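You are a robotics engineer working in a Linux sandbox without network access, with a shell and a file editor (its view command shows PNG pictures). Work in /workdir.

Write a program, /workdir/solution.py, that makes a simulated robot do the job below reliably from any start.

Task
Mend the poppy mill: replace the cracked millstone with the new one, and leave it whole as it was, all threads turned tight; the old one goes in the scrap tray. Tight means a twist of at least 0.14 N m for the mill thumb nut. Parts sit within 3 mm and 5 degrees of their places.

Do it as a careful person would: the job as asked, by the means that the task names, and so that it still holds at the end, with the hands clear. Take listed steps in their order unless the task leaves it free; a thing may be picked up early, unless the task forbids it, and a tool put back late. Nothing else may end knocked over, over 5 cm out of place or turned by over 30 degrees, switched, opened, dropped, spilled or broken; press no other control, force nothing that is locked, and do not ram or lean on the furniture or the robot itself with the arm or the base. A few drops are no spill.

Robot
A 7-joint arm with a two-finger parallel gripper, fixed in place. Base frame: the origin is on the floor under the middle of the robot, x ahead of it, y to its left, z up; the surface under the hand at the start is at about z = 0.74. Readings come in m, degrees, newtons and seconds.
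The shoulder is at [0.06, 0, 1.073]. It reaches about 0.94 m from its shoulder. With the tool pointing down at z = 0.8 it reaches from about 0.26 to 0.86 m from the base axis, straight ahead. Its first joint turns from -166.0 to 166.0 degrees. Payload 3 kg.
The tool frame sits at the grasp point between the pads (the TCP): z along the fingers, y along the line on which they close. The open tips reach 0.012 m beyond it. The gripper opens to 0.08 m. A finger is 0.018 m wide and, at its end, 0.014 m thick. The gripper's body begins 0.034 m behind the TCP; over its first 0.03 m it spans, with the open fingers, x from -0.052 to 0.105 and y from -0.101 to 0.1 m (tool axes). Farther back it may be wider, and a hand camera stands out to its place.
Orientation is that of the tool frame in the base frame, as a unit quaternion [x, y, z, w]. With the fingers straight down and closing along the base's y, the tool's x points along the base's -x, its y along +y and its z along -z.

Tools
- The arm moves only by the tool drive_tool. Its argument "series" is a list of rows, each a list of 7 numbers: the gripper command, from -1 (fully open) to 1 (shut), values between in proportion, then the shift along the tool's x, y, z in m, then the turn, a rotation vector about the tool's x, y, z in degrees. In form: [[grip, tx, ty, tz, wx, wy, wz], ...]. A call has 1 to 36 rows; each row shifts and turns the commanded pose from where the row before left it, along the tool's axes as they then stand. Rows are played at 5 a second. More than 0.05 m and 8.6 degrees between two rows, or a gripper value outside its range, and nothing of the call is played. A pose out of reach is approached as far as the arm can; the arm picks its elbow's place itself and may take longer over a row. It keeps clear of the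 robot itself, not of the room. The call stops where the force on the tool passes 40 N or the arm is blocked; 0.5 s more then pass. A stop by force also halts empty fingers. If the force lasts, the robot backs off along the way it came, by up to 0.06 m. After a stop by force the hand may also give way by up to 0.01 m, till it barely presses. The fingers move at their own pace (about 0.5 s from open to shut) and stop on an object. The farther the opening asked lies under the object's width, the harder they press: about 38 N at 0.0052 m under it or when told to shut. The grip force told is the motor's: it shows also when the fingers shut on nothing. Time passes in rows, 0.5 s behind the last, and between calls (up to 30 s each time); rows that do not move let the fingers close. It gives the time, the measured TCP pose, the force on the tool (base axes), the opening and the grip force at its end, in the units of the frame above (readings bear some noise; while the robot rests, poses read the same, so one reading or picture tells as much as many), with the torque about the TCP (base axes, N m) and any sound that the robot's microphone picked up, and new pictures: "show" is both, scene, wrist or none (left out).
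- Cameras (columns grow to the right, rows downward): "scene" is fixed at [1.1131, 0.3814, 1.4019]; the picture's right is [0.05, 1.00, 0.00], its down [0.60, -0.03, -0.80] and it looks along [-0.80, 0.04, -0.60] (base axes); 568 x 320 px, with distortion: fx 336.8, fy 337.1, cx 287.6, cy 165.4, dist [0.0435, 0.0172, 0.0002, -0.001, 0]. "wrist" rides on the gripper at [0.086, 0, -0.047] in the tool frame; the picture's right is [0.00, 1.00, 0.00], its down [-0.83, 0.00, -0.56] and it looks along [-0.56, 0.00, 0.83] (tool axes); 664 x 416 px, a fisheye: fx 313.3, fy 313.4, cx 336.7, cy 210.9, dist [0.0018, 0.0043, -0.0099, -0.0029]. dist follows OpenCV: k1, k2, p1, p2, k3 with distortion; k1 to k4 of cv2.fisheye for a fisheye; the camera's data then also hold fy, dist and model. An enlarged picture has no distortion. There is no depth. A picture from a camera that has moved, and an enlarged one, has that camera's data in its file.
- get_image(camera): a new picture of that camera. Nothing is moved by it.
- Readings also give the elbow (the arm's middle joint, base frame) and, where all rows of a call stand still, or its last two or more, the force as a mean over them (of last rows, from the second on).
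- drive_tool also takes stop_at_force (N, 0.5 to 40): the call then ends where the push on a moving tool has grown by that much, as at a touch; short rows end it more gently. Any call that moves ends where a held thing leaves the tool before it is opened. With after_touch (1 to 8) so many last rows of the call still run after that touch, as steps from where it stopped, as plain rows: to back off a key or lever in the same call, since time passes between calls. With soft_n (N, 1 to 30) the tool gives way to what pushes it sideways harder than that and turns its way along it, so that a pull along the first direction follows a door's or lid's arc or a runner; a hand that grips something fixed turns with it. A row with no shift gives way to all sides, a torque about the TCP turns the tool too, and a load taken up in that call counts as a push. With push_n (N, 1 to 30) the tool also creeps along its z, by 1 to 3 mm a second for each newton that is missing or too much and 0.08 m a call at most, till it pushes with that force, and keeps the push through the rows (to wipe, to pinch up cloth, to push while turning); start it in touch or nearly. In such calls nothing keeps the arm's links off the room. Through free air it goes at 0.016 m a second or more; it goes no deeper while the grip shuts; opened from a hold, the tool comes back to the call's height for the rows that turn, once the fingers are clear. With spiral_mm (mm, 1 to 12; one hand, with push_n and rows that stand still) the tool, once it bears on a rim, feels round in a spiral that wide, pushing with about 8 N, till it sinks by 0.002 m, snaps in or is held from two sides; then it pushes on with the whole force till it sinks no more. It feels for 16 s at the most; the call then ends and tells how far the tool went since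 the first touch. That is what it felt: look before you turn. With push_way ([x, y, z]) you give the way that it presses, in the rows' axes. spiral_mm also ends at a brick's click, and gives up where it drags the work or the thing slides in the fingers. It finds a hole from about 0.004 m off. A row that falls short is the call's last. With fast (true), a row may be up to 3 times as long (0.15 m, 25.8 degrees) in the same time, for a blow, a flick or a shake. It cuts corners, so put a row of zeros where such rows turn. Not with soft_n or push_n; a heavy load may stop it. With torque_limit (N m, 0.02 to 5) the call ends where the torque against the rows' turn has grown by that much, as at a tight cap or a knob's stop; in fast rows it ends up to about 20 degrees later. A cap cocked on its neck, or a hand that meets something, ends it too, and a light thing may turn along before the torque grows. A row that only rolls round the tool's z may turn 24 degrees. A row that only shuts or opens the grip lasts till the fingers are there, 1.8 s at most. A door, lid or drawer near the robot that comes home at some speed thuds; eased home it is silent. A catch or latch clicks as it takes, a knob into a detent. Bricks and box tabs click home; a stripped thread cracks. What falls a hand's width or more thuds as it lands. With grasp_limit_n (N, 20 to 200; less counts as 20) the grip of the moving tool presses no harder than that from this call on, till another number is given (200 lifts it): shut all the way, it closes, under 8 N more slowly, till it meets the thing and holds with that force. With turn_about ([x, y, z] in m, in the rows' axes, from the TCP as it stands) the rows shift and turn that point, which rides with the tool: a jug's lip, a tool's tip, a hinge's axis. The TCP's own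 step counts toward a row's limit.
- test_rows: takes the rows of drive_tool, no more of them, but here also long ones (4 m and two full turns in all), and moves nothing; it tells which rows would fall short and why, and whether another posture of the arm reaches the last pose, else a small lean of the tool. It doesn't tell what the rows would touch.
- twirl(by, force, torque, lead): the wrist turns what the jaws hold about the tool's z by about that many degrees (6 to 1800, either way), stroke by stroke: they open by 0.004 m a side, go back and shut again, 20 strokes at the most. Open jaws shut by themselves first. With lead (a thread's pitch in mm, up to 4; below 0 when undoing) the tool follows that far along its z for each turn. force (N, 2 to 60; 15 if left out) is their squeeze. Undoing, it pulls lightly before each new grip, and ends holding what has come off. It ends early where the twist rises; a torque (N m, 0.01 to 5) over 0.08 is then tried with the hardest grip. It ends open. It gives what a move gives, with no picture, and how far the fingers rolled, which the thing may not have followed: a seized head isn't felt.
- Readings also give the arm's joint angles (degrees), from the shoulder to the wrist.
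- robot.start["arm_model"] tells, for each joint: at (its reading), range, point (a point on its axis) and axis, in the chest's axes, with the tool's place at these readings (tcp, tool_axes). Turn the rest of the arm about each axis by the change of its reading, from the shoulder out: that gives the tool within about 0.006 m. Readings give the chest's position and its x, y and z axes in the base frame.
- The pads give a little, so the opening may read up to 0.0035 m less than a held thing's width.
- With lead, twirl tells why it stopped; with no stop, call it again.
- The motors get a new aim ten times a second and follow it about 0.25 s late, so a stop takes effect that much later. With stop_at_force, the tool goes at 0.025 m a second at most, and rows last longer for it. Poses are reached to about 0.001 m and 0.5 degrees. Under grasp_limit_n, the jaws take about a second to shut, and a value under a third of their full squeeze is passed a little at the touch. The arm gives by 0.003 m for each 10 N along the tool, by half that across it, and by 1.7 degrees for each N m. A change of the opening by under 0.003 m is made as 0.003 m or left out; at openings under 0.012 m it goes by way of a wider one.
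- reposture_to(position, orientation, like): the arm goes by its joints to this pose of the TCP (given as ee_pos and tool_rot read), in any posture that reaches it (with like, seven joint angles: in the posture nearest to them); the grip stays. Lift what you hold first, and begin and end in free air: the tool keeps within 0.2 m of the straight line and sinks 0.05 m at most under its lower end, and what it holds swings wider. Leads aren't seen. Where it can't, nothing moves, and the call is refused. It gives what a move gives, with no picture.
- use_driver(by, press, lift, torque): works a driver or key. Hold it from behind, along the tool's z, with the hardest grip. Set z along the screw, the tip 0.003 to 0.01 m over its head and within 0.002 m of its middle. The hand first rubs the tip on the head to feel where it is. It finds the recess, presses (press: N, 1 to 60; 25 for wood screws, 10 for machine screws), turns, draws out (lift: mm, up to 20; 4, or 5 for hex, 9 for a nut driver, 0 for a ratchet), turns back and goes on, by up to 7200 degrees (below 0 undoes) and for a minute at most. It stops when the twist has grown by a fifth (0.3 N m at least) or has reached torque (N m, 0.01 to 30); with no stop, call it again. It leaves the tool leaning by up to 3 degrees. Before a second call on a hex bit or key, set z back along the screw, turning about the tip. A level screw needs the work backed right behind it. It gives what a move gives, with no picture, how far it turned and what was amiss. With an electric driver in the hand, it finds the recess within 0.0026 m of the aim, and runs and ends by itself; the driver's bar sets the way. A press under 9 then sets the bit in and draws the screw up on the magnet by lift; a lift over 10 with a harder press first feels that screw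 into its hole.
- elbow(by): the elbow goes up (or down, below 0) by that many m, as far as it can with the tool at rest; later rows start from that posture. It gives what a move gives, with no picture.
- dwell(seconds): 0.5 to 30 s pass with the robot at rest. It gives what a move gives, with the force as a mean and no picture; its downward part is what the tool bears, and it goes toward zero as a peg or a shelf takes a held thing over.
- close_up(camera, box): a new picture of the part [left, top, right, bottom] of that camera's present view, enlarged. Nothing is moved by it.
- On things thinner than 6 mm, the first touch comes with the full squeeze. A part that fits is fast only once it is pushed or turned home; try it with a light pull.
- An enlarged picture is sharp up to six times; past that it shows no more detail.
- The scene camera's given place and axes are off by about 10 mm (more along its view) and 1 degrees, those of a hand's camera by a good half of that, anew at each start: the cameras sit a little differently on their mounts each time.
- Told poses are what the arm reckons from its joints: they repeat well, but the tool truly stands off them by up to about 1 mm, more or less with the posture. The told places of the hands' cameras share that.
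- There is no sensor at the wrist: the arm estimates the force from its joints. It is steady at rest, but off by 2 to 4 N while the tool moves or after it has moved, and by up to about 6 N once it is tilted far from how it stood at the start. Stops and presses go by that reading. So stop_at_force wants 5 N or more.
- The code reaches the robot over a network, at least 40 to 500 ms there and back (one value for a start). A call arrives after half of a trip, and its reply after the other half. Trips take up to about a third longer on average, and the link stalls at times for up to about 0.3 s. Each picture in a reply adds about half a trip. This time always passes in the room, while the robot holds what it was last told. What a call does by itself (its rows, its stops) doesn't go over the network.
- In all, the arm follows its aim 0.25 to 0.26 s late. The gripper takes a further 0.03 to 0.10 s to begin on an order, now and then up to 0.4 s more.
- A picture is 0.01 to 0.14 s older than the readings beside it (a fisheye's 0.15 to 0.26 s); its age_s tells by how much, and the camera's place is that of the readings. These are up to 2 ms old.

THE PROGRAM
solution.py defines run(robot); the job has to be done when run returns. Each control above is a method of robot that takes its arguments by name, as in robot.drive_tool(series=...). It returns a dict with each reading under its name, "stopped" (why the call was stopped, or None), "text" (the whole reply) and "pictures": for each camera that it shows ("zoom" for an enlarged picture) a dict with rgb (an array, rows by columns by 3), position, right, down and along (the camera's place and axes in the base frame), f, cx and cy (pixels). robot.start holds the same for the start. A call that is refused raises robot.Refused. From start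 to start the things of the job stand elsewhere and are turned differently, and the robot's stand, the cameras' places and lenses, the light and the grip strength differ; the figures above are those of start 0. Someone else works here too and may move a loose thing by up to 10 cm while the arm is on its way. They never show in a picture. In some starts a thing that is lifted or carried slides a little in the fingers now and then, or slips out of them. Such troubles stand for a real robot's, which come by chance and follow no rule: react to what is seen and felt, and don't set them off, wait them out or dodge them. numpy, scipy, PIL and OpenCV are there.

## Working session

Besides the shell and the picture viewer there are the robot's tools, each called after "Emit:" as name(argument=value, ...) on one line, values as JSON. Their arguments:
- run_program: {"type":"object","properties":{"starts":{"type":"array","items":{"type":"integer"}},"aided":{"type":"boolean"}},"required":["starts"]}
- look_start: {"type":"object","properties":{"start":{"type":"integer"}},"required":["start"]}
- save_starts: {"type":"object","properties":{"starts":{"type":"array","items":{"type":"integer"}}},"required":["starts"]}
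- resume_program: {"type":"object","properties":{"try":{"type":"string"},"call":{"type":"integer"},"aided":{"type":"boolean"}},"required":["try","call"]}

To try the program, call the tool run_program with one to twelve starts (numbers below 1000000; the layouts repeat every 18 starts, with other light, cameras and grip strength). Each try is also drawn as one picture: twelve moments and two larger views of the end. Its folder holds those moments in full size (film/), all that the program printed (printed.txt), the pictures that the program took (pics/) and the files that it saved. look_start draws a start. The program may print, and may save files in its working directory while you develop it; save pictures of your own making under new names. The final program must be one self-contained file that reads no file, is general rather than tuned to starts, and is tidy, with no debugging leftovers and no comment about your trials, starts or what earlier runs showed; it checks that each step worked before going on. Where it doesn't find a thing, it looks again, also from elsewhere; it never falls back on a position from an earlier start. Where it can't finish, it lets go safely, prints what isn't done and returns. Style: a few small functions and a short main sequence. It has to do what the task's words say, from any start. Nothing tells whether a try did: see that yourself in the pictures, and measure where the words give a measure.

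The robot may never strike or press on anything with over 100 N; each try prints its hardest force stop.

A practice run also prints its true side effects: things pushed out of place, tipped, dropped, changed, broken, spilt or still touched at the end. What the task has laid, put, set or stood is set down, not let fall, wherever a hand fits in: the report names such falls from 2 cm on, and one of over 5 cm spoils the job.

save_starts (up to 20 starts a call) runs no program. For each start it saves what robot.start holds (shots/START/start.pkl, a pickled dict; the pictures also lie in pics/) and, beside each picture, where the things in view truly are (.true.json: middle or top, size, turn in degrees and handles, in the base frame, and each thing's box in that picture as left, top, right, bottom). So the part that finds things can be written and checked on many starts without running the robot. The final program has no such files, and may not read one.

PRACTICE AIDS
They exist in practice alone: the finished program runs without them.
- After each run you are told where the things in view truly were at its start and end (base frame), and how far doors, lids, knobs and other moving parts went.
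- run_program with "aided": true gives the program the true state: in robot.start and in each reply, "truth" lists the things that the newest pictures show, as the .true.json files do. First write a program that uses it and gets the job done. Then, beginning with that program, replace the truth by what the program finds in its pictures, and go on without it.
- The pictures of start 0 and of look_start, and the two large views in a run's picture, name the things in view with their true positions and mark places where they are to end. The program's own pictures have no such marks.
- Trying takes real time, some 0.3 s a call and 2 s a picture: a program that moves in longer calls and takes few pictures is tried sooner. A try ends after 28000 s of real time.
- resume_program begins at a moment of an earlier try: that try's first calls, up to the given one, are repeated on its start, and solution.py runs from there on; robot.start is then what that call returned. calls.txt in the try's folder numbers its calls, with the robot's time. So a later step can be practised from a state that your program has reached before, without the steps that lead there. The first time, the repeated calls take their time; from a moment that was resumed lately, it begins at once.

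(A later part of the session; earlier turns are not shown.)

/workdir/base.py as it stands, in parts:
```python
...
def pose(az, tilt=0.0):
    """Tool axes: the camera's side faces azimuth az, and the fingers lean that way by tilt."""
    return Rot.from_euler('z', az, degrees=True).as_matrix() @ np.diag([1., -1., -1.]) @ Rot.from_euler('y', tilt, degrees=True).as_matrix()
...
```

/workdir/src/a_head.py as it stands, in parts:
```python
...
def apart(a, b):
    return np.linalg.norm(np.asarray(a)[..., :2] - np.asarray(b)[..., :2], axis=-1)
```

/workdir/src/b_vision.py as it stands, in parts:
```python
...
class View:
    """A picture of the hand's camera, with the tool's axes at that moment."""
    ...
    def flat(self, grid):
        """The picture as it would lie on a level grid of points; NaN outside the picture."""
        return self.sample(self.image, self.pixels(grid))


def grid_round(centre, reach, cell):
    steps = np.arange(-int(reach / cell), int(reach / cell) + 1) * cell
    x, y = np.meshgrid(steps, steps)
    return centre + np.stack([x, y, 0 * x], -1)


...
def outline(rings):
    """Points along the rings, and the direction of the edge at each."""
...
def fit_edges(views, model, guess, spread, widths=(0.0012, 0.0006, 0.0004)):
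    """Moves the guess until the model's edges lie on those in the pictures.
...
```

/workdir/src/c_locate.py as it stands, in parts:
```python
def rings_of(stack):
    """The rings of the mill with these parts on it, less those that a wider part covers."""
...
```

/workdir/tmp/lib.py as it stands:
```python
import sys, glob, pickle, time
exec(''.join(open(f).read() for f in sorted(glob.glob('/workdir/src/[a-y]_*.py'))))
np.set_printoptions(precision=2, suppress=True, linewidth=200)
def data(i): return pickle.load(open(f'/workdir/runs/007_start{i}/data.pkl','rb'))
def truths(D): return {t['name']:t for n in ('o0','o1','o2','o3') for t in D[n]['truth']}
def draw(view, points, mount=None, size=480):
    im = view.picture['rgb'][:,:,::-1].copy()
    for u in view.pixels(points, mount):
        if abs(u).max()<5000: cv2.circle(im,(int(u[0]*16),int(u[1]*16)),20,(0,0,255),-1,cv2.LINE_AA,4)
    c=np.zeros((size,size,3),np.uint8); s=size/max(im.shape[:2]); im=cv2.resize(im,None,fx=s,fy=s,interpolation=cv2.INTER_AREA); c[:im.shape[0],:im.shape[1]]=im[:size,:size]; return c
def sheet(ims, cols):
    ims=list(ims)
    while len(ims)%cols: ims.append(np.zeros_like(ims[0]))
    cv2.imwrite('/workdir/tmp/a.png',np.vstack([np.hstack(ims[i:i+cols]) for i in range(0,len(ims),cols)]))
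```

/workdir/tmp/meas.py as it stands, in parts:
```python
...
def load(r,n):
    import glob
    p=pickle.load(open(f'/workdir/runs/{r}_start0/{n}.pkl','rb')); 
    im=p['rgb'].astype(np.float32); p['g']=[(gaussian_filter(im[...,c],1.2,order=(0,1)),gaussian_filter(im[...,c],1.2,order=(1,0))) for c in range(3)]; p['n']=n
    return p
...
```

View /workdir/tmp/a.png

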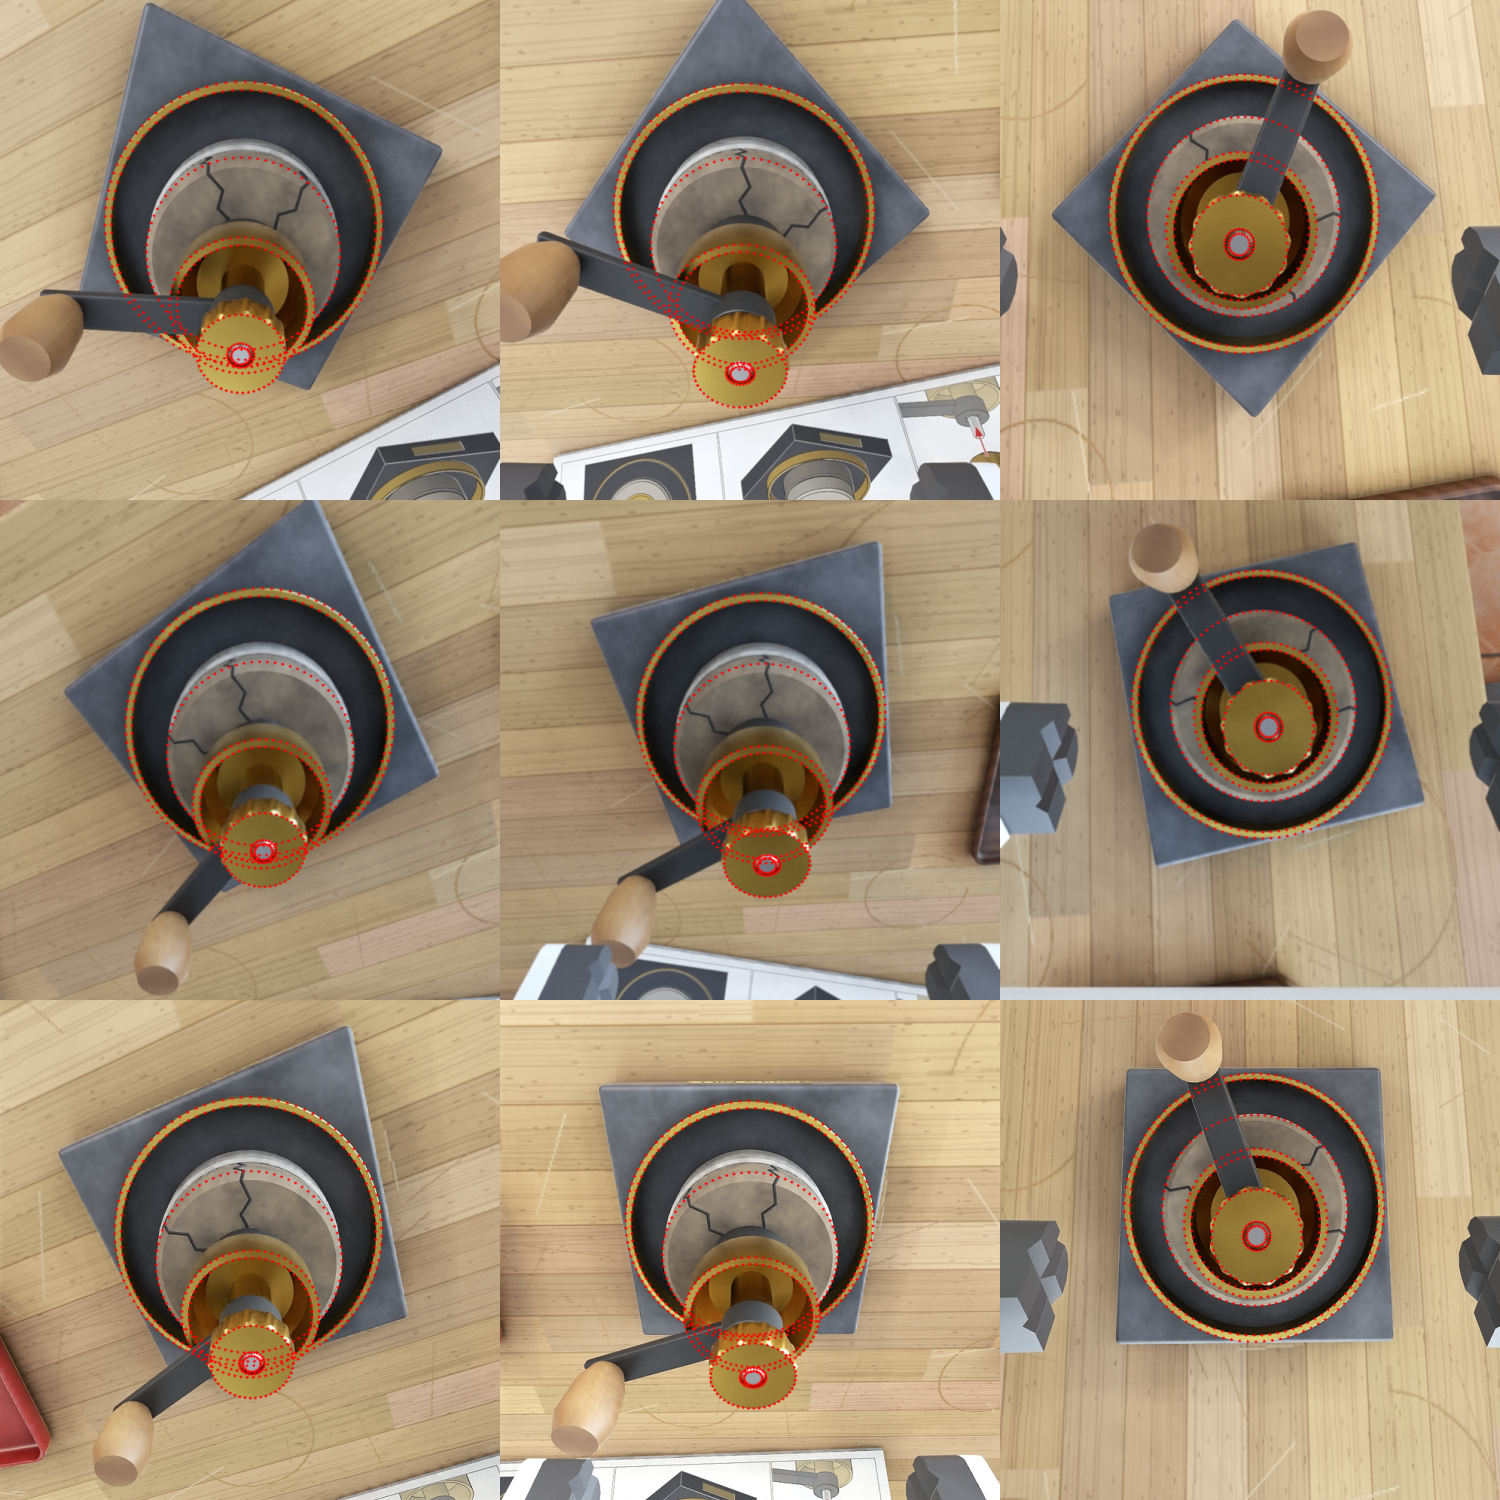

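```bash
cd /workdir/tmp && cat > t5.py <<'EOF'
from lib import *
M=pickle.load(open('mounts.pkl','rb'))
rings=rings_of([OLD_STONE,CUP,CRANK,NUT])+[(0.041,0.0765)]
res=[]
for i in range(12):
    D=data(i); foot,mount=M[i]
    vs=[View(D[f'c{k}'],D[f'c{k}']['R'],mount) for k in range(5)]; row=[]
    for r,h in rings:
        P,W=outline([(r,0)])
        v,s=fit_edges(vs,lambda v:(P*v[0]/r+foot+v[1]*UP,W,mount),[r,h],[0.002,0.002],(0.0006,0.0004)); row.append([v[0]*1000,v[1]*1000,s])
    res.append(row)
print(np.c_[np.array(rings)*1000,np.median(res,0),np.std(res,0)])
ims=[]
for i in range(12):
    D=data(i); foot,mount=M[i]
    vs=[View(D[n],D[n]['R'],mount) for n in ('o3',)]
    g=grid_round(foot,0.65,0.005); f=cv2.GaussianBlur(vs[0].flat(g),(0,0),0.8)
    d=apart(g,foot); ref=np.nanmedian(f[(d>0.11)&(d<0.16)],0); c=f-ref
    a=c[...,0]-c[...,1]; b=c[...,1]-c[...,2]; l=c[...,1]
    print(i,np.exp(ref)-25)
    im=np.dstack([128+b*500,128+l*100,128+a*500]); ims.append(np.nan_to_num(im).clip(0,255).astype(np.uint8)[::-1])
    ims.append((np.exp(np.nan_to_num(f,nan=3.3))-25).clip(0,255).astype(np.uint8)[::-1,:,::-1])
sheet(ims,6)
EOF
python t5.py
```

```text
[[ 68.8   44.    68.85  43.6    0.79   0.06   0.09   0.02]
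 [ 65.8   44.    65.7   44.15   0.79   0.07   0.17   0.02]
 [  3.   161.2    3.03 161.3    0.7    0.04   0.04   0.04]
 [ 43.8   73.5   43.9   73.44   0.53   0.04   0.19   0.04]
 [ 26.8  126.    26.82 126.23   0.65   0.02   0.07   0.02]
 [ 24.1  126.    24.22 126.23   0.67   0.05   0.07   0.02]
 [ 13.9  161.    13.93 160.92   0.71   0.02   0.02   0.03]
 [  4.3  161.     4.36 160.86   0.87   0.01   0.04   0.03]
 [ 41.    76.5   40.77  76.42   0.52   0.02   0.05   0.06]]
0 [182.71 160.78 127.11]
1 [157.2  137.02 104.77]
2 [121.18 102.14  78.79]
3 [193.87 159.11 107.97]
4 [135.19 106.51  74.18]
5 [211.47 181.14 136.71]
6 [202.34 173.16 126.92]
7 [134.63 110.21  78.64]
8 [149.62 122.5   89.32]
9 [182.3  155.41 121.77]
10 [133.3  108.56  75.82]
11 [162.01 130.79  93.72]
```

View /workdir/tmp/a.png

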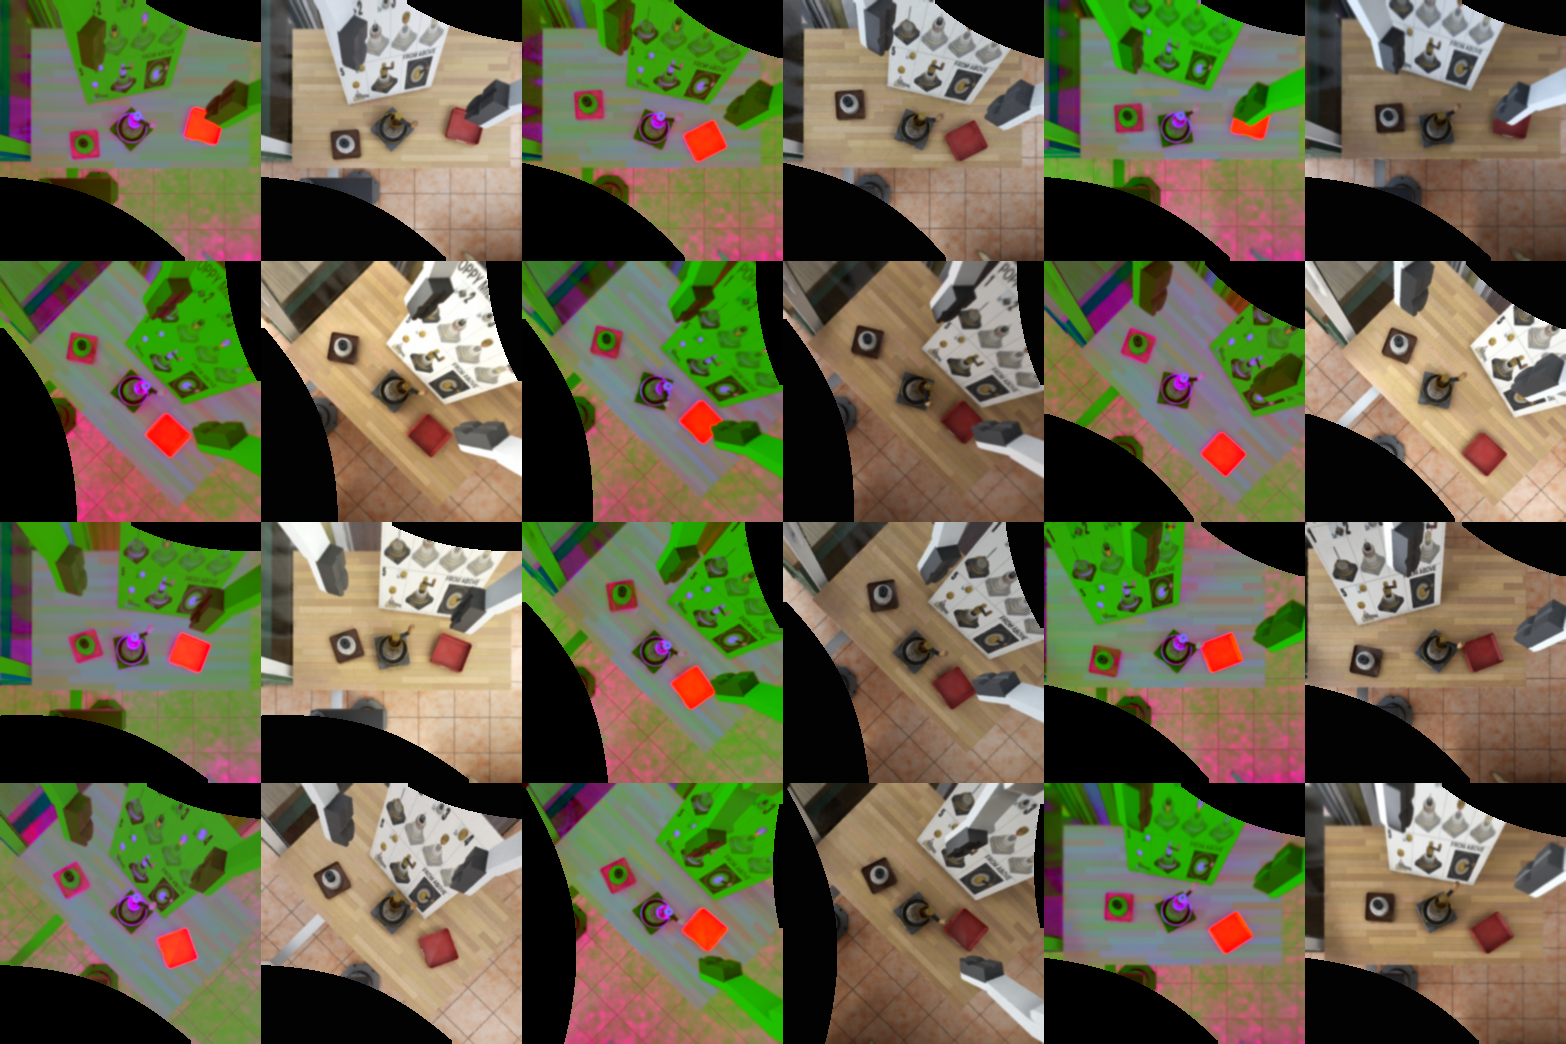

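```bash
cd /workdir && grep -i "stroke" runs/004_start0/printed.txt | cut -c1-700; cd tmp; cat > t6.py <<'EOF'
from lib import *
import json
L={}
for i in range(18):
    T={}
    for c in ('wrist','scene'):
        for t in json.load(open(f'/workdir/shots/{i}/pics/000_{c}.true.json'))['things']: T[t['name']]=t
    if i<12: T.update(truths(data(i)))
    L[i]=T
    m=T['poppy mill']['centre']; b=np.degrees(np.arctan2(m[1],m[0]-.06))
    print(i, round(b), round(np.hypot(m[0]-.06,m[1]),2), 'crank rel az', round((T['poppy mill']['yaw']+200-b)%360), [k for k in ('new millstone','scrap','poppy mill leaflet') if k not in T], round((T['mill crank']['yaw']-T['poppy mill']['yaw'])%360) if 'mill crank' in T else None)
pickle.dump(L,open('layouts.pkl','wb'))
EOF
python t6.py
```

```text
twirl | clock: 90.2 | ee_pos: [0.2592, 0.4568, 0.9025] | tool_rot: [0.756, 0.655, -0.004, 0.003] | wrist_force: [0.3, 0.4, -0.3] | mean force: [0.32, 0.2, -0.28] | wrist_torque: [-0.1, 0.09, 0.18] | finger_gap: 0.0458 | finger_force: 0.0 | joint angles: [23.0, 10.2, 42.8, 137.0, -12.0, 36.7, -186.6] | fingers rolled: -871.0 | strokes: 7
{'stopped': None, 'clock': 90.2, 'ee_pos': [0.2592, 0.4568, 0.9025], 'tool_rot': [0.756, 0.655, -0.004, 0.003], 'wrist_force': [0.3, 0.4, -0.3], 'mean force': [0.32, 0.2, -0.28], 'wrist_torque': [-0.1, 0.09, 0.18], 'finger_gap': 0.0458, 'finger_force': 0.0, 'joint angles': [23.0, 10.2, 42.8, 137.0, -12.0, 36.7, -186.6], 'elbow': [0.1451, 0.097, 1.373], 'chest position': [-0.0, -0.0, 1.0731], 'chest axes': [[1.0, 0.0, 0.0], [0.0, 1.0, 0.0], [0.0, 0.0, 1.0]], 'fingers rolled': -871.0, 'strokes': 7}
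twirl | clock: 161.9 | ee_pos: [0.2591, 0.4567, 0.9062] | tool_rot: [0.558, 0.83, 0.001, 0.006] | wrist_force: [0.3, -1.3, 1.4] | mean force: [0.35, -1.34, 1.76] | wrist_torque: [0.16, 0.0, 0.13] | finger_gap: 0.0448 | finger_force: 0.1 | joint angles: [1.4, 16.2, 64.1, 136.6, -24.8, 38.8, -207.8] | fingers rolled: -930.0 | strokes: 6
{'stopped': None, 'clock': 161.9, 'ee_pos': [0.2591, 0.4567, 0.9062], 'tool_rot': [0.558, 0.83, 0.001, 0.006], 'wrist_force': [0.3, -1.3, 1.4], 'mean force': [0.35, -1.34, 1.76], 'wrist_torque': [0.16, 0.0, 0.13], 'finger_gap': 0.0448, 'finger_force': 0.1, 'joint angles': [1.4, 16.2, 64.1, 136.6, -24.8, 38.8, -207.8], 'elbow': [0.181, 0.0771, 1.366], 'chest position': [-0.0, -0.0, 1.0731], 'chest axes': [[1.0, 0.0, 0.0], [0.0, 1.0, 0.0], [0.0, 0.0, 1.0]], 'fingers rolled': -930.0, 'strokes': 6}
twirl | clock: 205.5 | ee_pos: [0.2582, 0.4567, 0.9123] | tool_rot: [0.553, 0.833, 0.0, -0.001] | wrist_force: [-1.3, 0.3, 0.0] | wrist_torque: [-0.15, -0.09, 0.01] | finger_gap: 0.0289 | finger_force: 19.0 | joint angles: [-5.6, 19.4, 71.0, 136.2, -28.7, 40.8, -206.0] | fingers rolled: -540.0 | strokes: 4 | stopped: it has come off its thread and is still held
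{'stopped': 'it has come off its thread and is still held', 'clock': 205.5, 'ee_pos': [0.2582, 0.4567, 0.9123], 'tool_rot': [0.553, 0.833, 0.0, -0.001], 'wrist_force': [-1.3, 0.3, 0.0], 'wrist_torque': [-0.15, -0.09, 0.01], 'finger_gap': 0.0289, 'finger_force': 19.0, 'joint angles': [-5.6, 19.4, 71.0, 136.2, -28.7, 40.8, -206.0], 'elbow': [0.1968, 0.0652, 1.3619], 'chest position': [-0.0, -0.0, 1.0731], 'chest axes': [[1.0, 0.0, 0.0], [0.0, 1.0, 0.0], [0.0, 0.0, 1.0]], 'fingers rolled': -540.0, 'strokes': 4}
0 66 0.5 crank rel az 89 [] 20
1 59 0.59 crank rel az 119 ['poppy mill leaflet'] 20
2 66 0.56 crank rel az 143 ['poppy mill leaflet'] 20
3 20 0.58 crank rel az 139 ['poppy mill leaflet'] 20
4 19 0.6 crank rel az 75 ['poppy mill leaflet'] 20
5 54 0.63 crank rel az 134 ['poppy mill leaflet'] 20
6 74 0.53 crank rel az 136 ['poppy mill leaflet'] 20
7 25 0.64 crank rel az 130 ['poppy mill leaflet'] 20
8 59 0.57 crank rel az 102 ['poppy mill leaflet'] 20
9 68 0.59 crank rel az 88 [] 20
10 7 0.65 crank rel az 139 ['poppy mill leaflet'] 20
11 64 0.59 crank rel az 162 ['poppy mill leaflet'] 20
12 68 0.74 crank rel az 133 ['poppy mill leaflet'] 20
13 65 0.54 crank rel az 105 ['poppy mill leaflet'] 20
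14 61 0.64 crank rel az 127 ['poppy mill leaflet'] 20
15 59 0.64 crank rel az 159 ['poppy mill leaflet'] 20
16 74 0.63 crank rel az 103 ['poppy mill leaflet'] 20
17 62 0.59 crank rel az 137 ['poppy mill leaflet'] 20
```

```bash
cd /workdir/src && cat > d_body.py <<'EOF'

# ---------------------------------------------------------------- planning

def tool_axes(pose):
    """The tool's axes, as columns, for one pose or many."""
    angles = np.asarray(pose, float)[..., 3:] * [1, -1]
    return Rotation.from_euler('ZY', angles, degrees=True).as_matrix() * [1, -1, -1]


def steps_between(a, b, stride):
    """Poses evenly spaced from a (left out) to b, at most stride and 8 degrees apart."""
    way = b - a
    count = max(np.linalg.norm(way[..., :3], axis=-1).max() / stride, np.linalg.norm(way[..., 3:], axis=-1).max() / 8, 1)
    count = int(np.ceil(count))
    return [a + way * (k + 1) / count for k in range(count)]


def turned(matrices, vectors):
    return (matrices @ vectors[..., None])[..., 0]


class Body:
    """The arm's joints and its bulk, as balls, to try out many routes before one is driven."""

    HAND = [(0, y, z, 0.025) for y in (-0.08, -0.04, 0, 0.04, 0.08) for z in (-0.058, -0.085)] + [
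        (-0.034, 0, -0.065, 0.022), (0.09, 0, -0.06, 0.03), (0, -0.04, -0.005, 0.012), (0, 0.04, -0.005, 0.012)]

    def __init__(self, start):
        model, chest = start['arm_model'], np.array(start['chest position'])
        self.zero, self.limits = np.radians(model['at']), np.radians(model['range']).T
        self.points, self.tcp = model['point'] + chest, model['tcp'] + chest
        self.axes = model['axis'] / np.linalg.norm(model['axis'], axis=1, keepdims=True)
        self.tool = Rotation.from_matrix(np.transpose(model['tool_axes'])).as_matrix()
        wrist, along, side = self.points[5], self.axes[4], self.axes[5]
        balls = [(6, self.tcp + self.tool @ ball[:3], ball[3]) for ball in self.HAND]
        balls += [(6, self.tcp - back * self.tool[:, 2], 0.052) for back in (0.13, 0.17, 0.21, 0.25)]
        balls += [(4, wrist + out * side - back * along, radius) for out, back, radius in (
            (0, 0, 0.055), (0.075, 0, 0.058), (0.085, 0.08, 0.04), (0.05, 0.16, 0.05), (0, 0.22, 0.06), (0, 0.3, 0.065))]
        balls.append((3, self.points[3], 0.1))
        self.links, self.centres, self.radii = (np.array(column) for column in zip(*balls))
        self.of_hand = np.arange(len(balls)) < len(self.HAND)

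    def motions(self, joints):
        """How each link is turned and shifted from where it stood at the start."""
        turn, shift, turns, shifts = np.eye(3), np.zeros(3), [], []
        for angle, point, axis in zip((joints - self.zero).T, self.points, self.axes):
            step = Rotation.from_rotvec(np.outer(angle, axis)).as_matrix()
            shift, turn = shift + turned(turn, point - step @ point), turn @ step
            turns.append(turn)
            shifts.append(shift)
        return np.stack(turns, 1), np.stack(shifts, 1)

    def follow(self, joints, poses):
        """The joints after the least change that brings the tool to the poses, the miss and the balls."""
        goal = tool_axes(poses)
        for last in (False, False, True):
            turns, shifts = self.motions(joints)
            tcp = turns[:, 6] @ self.tcp + shifts[:, 6]
            twist = Rotation.from_matrix(goal @ (turns[:, 6] @ self.tool).transpose(0, 2, 1)).as_rotvec()
            miss = np.hstack([poses[:, :3] - tcp, 0.3 * twist])
            if last:
                return joints, np.linalg.norm(miss, axis=1), turned(turns[:, self.links], self.centres) + shifts[:, self.links]
            axes = turned(turns, self.axes)
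            rates = np.concatenate([np.cross(axes, tcp[:, None] - turned(turns, self.points) - shifts), 0.3 * axes], 2)
            weights = np.linalg.solve(rates.transpose(0, 2, 1) @ rates + 1e-4 * np.eye(6), miss[..., None])
            joints = np.clip(joints + (rates @ weights)[..., 0], *self.limits)

    def gaps(self, balls, tcp, bench):
        """The room that each ball has to each post, to the table and to the walls."""
        posts = bench.posts()
        aside = np.maximum(apart(balls[:, :, None], posts) - posts[:, 2], 0)
        to_posts = np.hypot(aside, np.maximum(balls[..., 2:] - posts[:, 3], 0))
        worked_on = apart(tcp[:, None], posts) < 0.02
        to_posts[self.of_hand[:, None] & worked_on[:, None]] = 1
        to_posts[:, self.links < 6, 0] = 1
        high = balls[..., 2] - TABLE
        to_walls = bench.wall_distance(balls) + 0.4 * high * self.of_hand
        return np.dstack([to_posts, high + 0.04 * self.of_hand, to_walls]) - self.radii[:, None]

    def costs(self, joints, routes, bench):
        """How near each route (a row of poses) comes to joint stops and to things; infinite where it meets them."""
        joints = np.tile(np.radians(joints), (len(routes), 1))
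        room, gap, jerk, miss = np.pi, 1.0, 0.0, 0.0
        for leg in range(routes.shape[1] - 1):
            for poses in steps_between(routes[:, leg], routes[:, leg + 1], 0.03):
                before = joints
                joints, off, balls = self.follow(joints, poses)
                room = np.minimum(room, np.minimum(joints - self.limits[0], self.limits[1] - joints))
                gap = np.minimum(gap, self.gaps(balls, poses, bench))
                jerk, miss = np.maximum(jerk, abs(joints - before).max(1)), np.maximum(miss, off)

        def short(value, wanted):
            return np.maximum(1 - value / wanted, 0) ** 2

        cost = 2 * short(np.degrees(room), 20).sum(1) + 2 * short(gap, 0.04).sum((1, 2))
        cost += np.maximum(np.degrees(jerk) / 12 - 1, 0) ** 2 + abs(np.diff(routes[..., 3])).sum(1) / 1500
        return np.where((miss < 0.006) & (gap.min((1, 2)) > 0), cost, np.inf)

EOF
cd ../tmp && cat > t7.py <<'EOF'
from lib import *
sys.path.insert(0,'/workdir'); import base
print(abs(tool_axes([0,0,0,37,50])-base.pose(37,50)).max())
M=pickle.load(open('mounts.pkl','rb')); ims=[]
def tints(view, grid, wood):
    c=cv2.GaussianBlur(view.flat(grid),(0,0),1.0)-wood
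    return c[...,0]-c[...,1], c[...,1]-c[...,2], c[...,1]
for i in range(12):
    D=data(i); foot,mount=M[i]
    vs=[View(D[n],D[n]['R'],mount) for n in ('o1','o2','o3')]
    g=grid_round(foot,0.65,0.005); d=apart(g,foot); W=[];N=[];Rd=[];S=[]
    for v in vs:
        wood=np.nanmedian(v.flat(g)[(d>0.11)&(d<0.15)],0)
        a,b,l=tints(v,g,wood)
        W.append((abs(a-b)<0.075)&(abs(a+b)<0.12)&(abs(l)<0.5)); N.append(((a+b<-0.15)|(l<-0.6))&(a<0.25)); Rd.append(a>0.35); S.append(np.isfinite(l))
    w=ndimage.binary_opening(ndimage.median_filter(np.sum(W,0)>=np.maximum(np.sum(S,0)-1,1),5),iterations=3); n=np.all(np.array(N)|~np.array(S),0)&np.any(S,0); r=np.any(Rd,0)
    n=ndimage.binary_opening(ndimage.binary_closing(n,iterations=2),iterations=7)
    im=(np.exp(np.nan_to_num(vs[2].flat(g),nan=3.3))-25).clip(0,255).astype(np.uint8)[:,:,::-1].copy()
    for mask,col in ((w,(0,255,0)),(n,(255,0,0)),(r,(0,255,255))): im[mask^ndimage.binary_erosion(mask)]=col
    ims.append(cv2.resize(im[::-1],None,fx=1.7,fy=1.7))
sheet(ims,4)
EOF
python t7.py 2>&1 | grep -v Warn
```

```text
1.1102230246251565e-16
```

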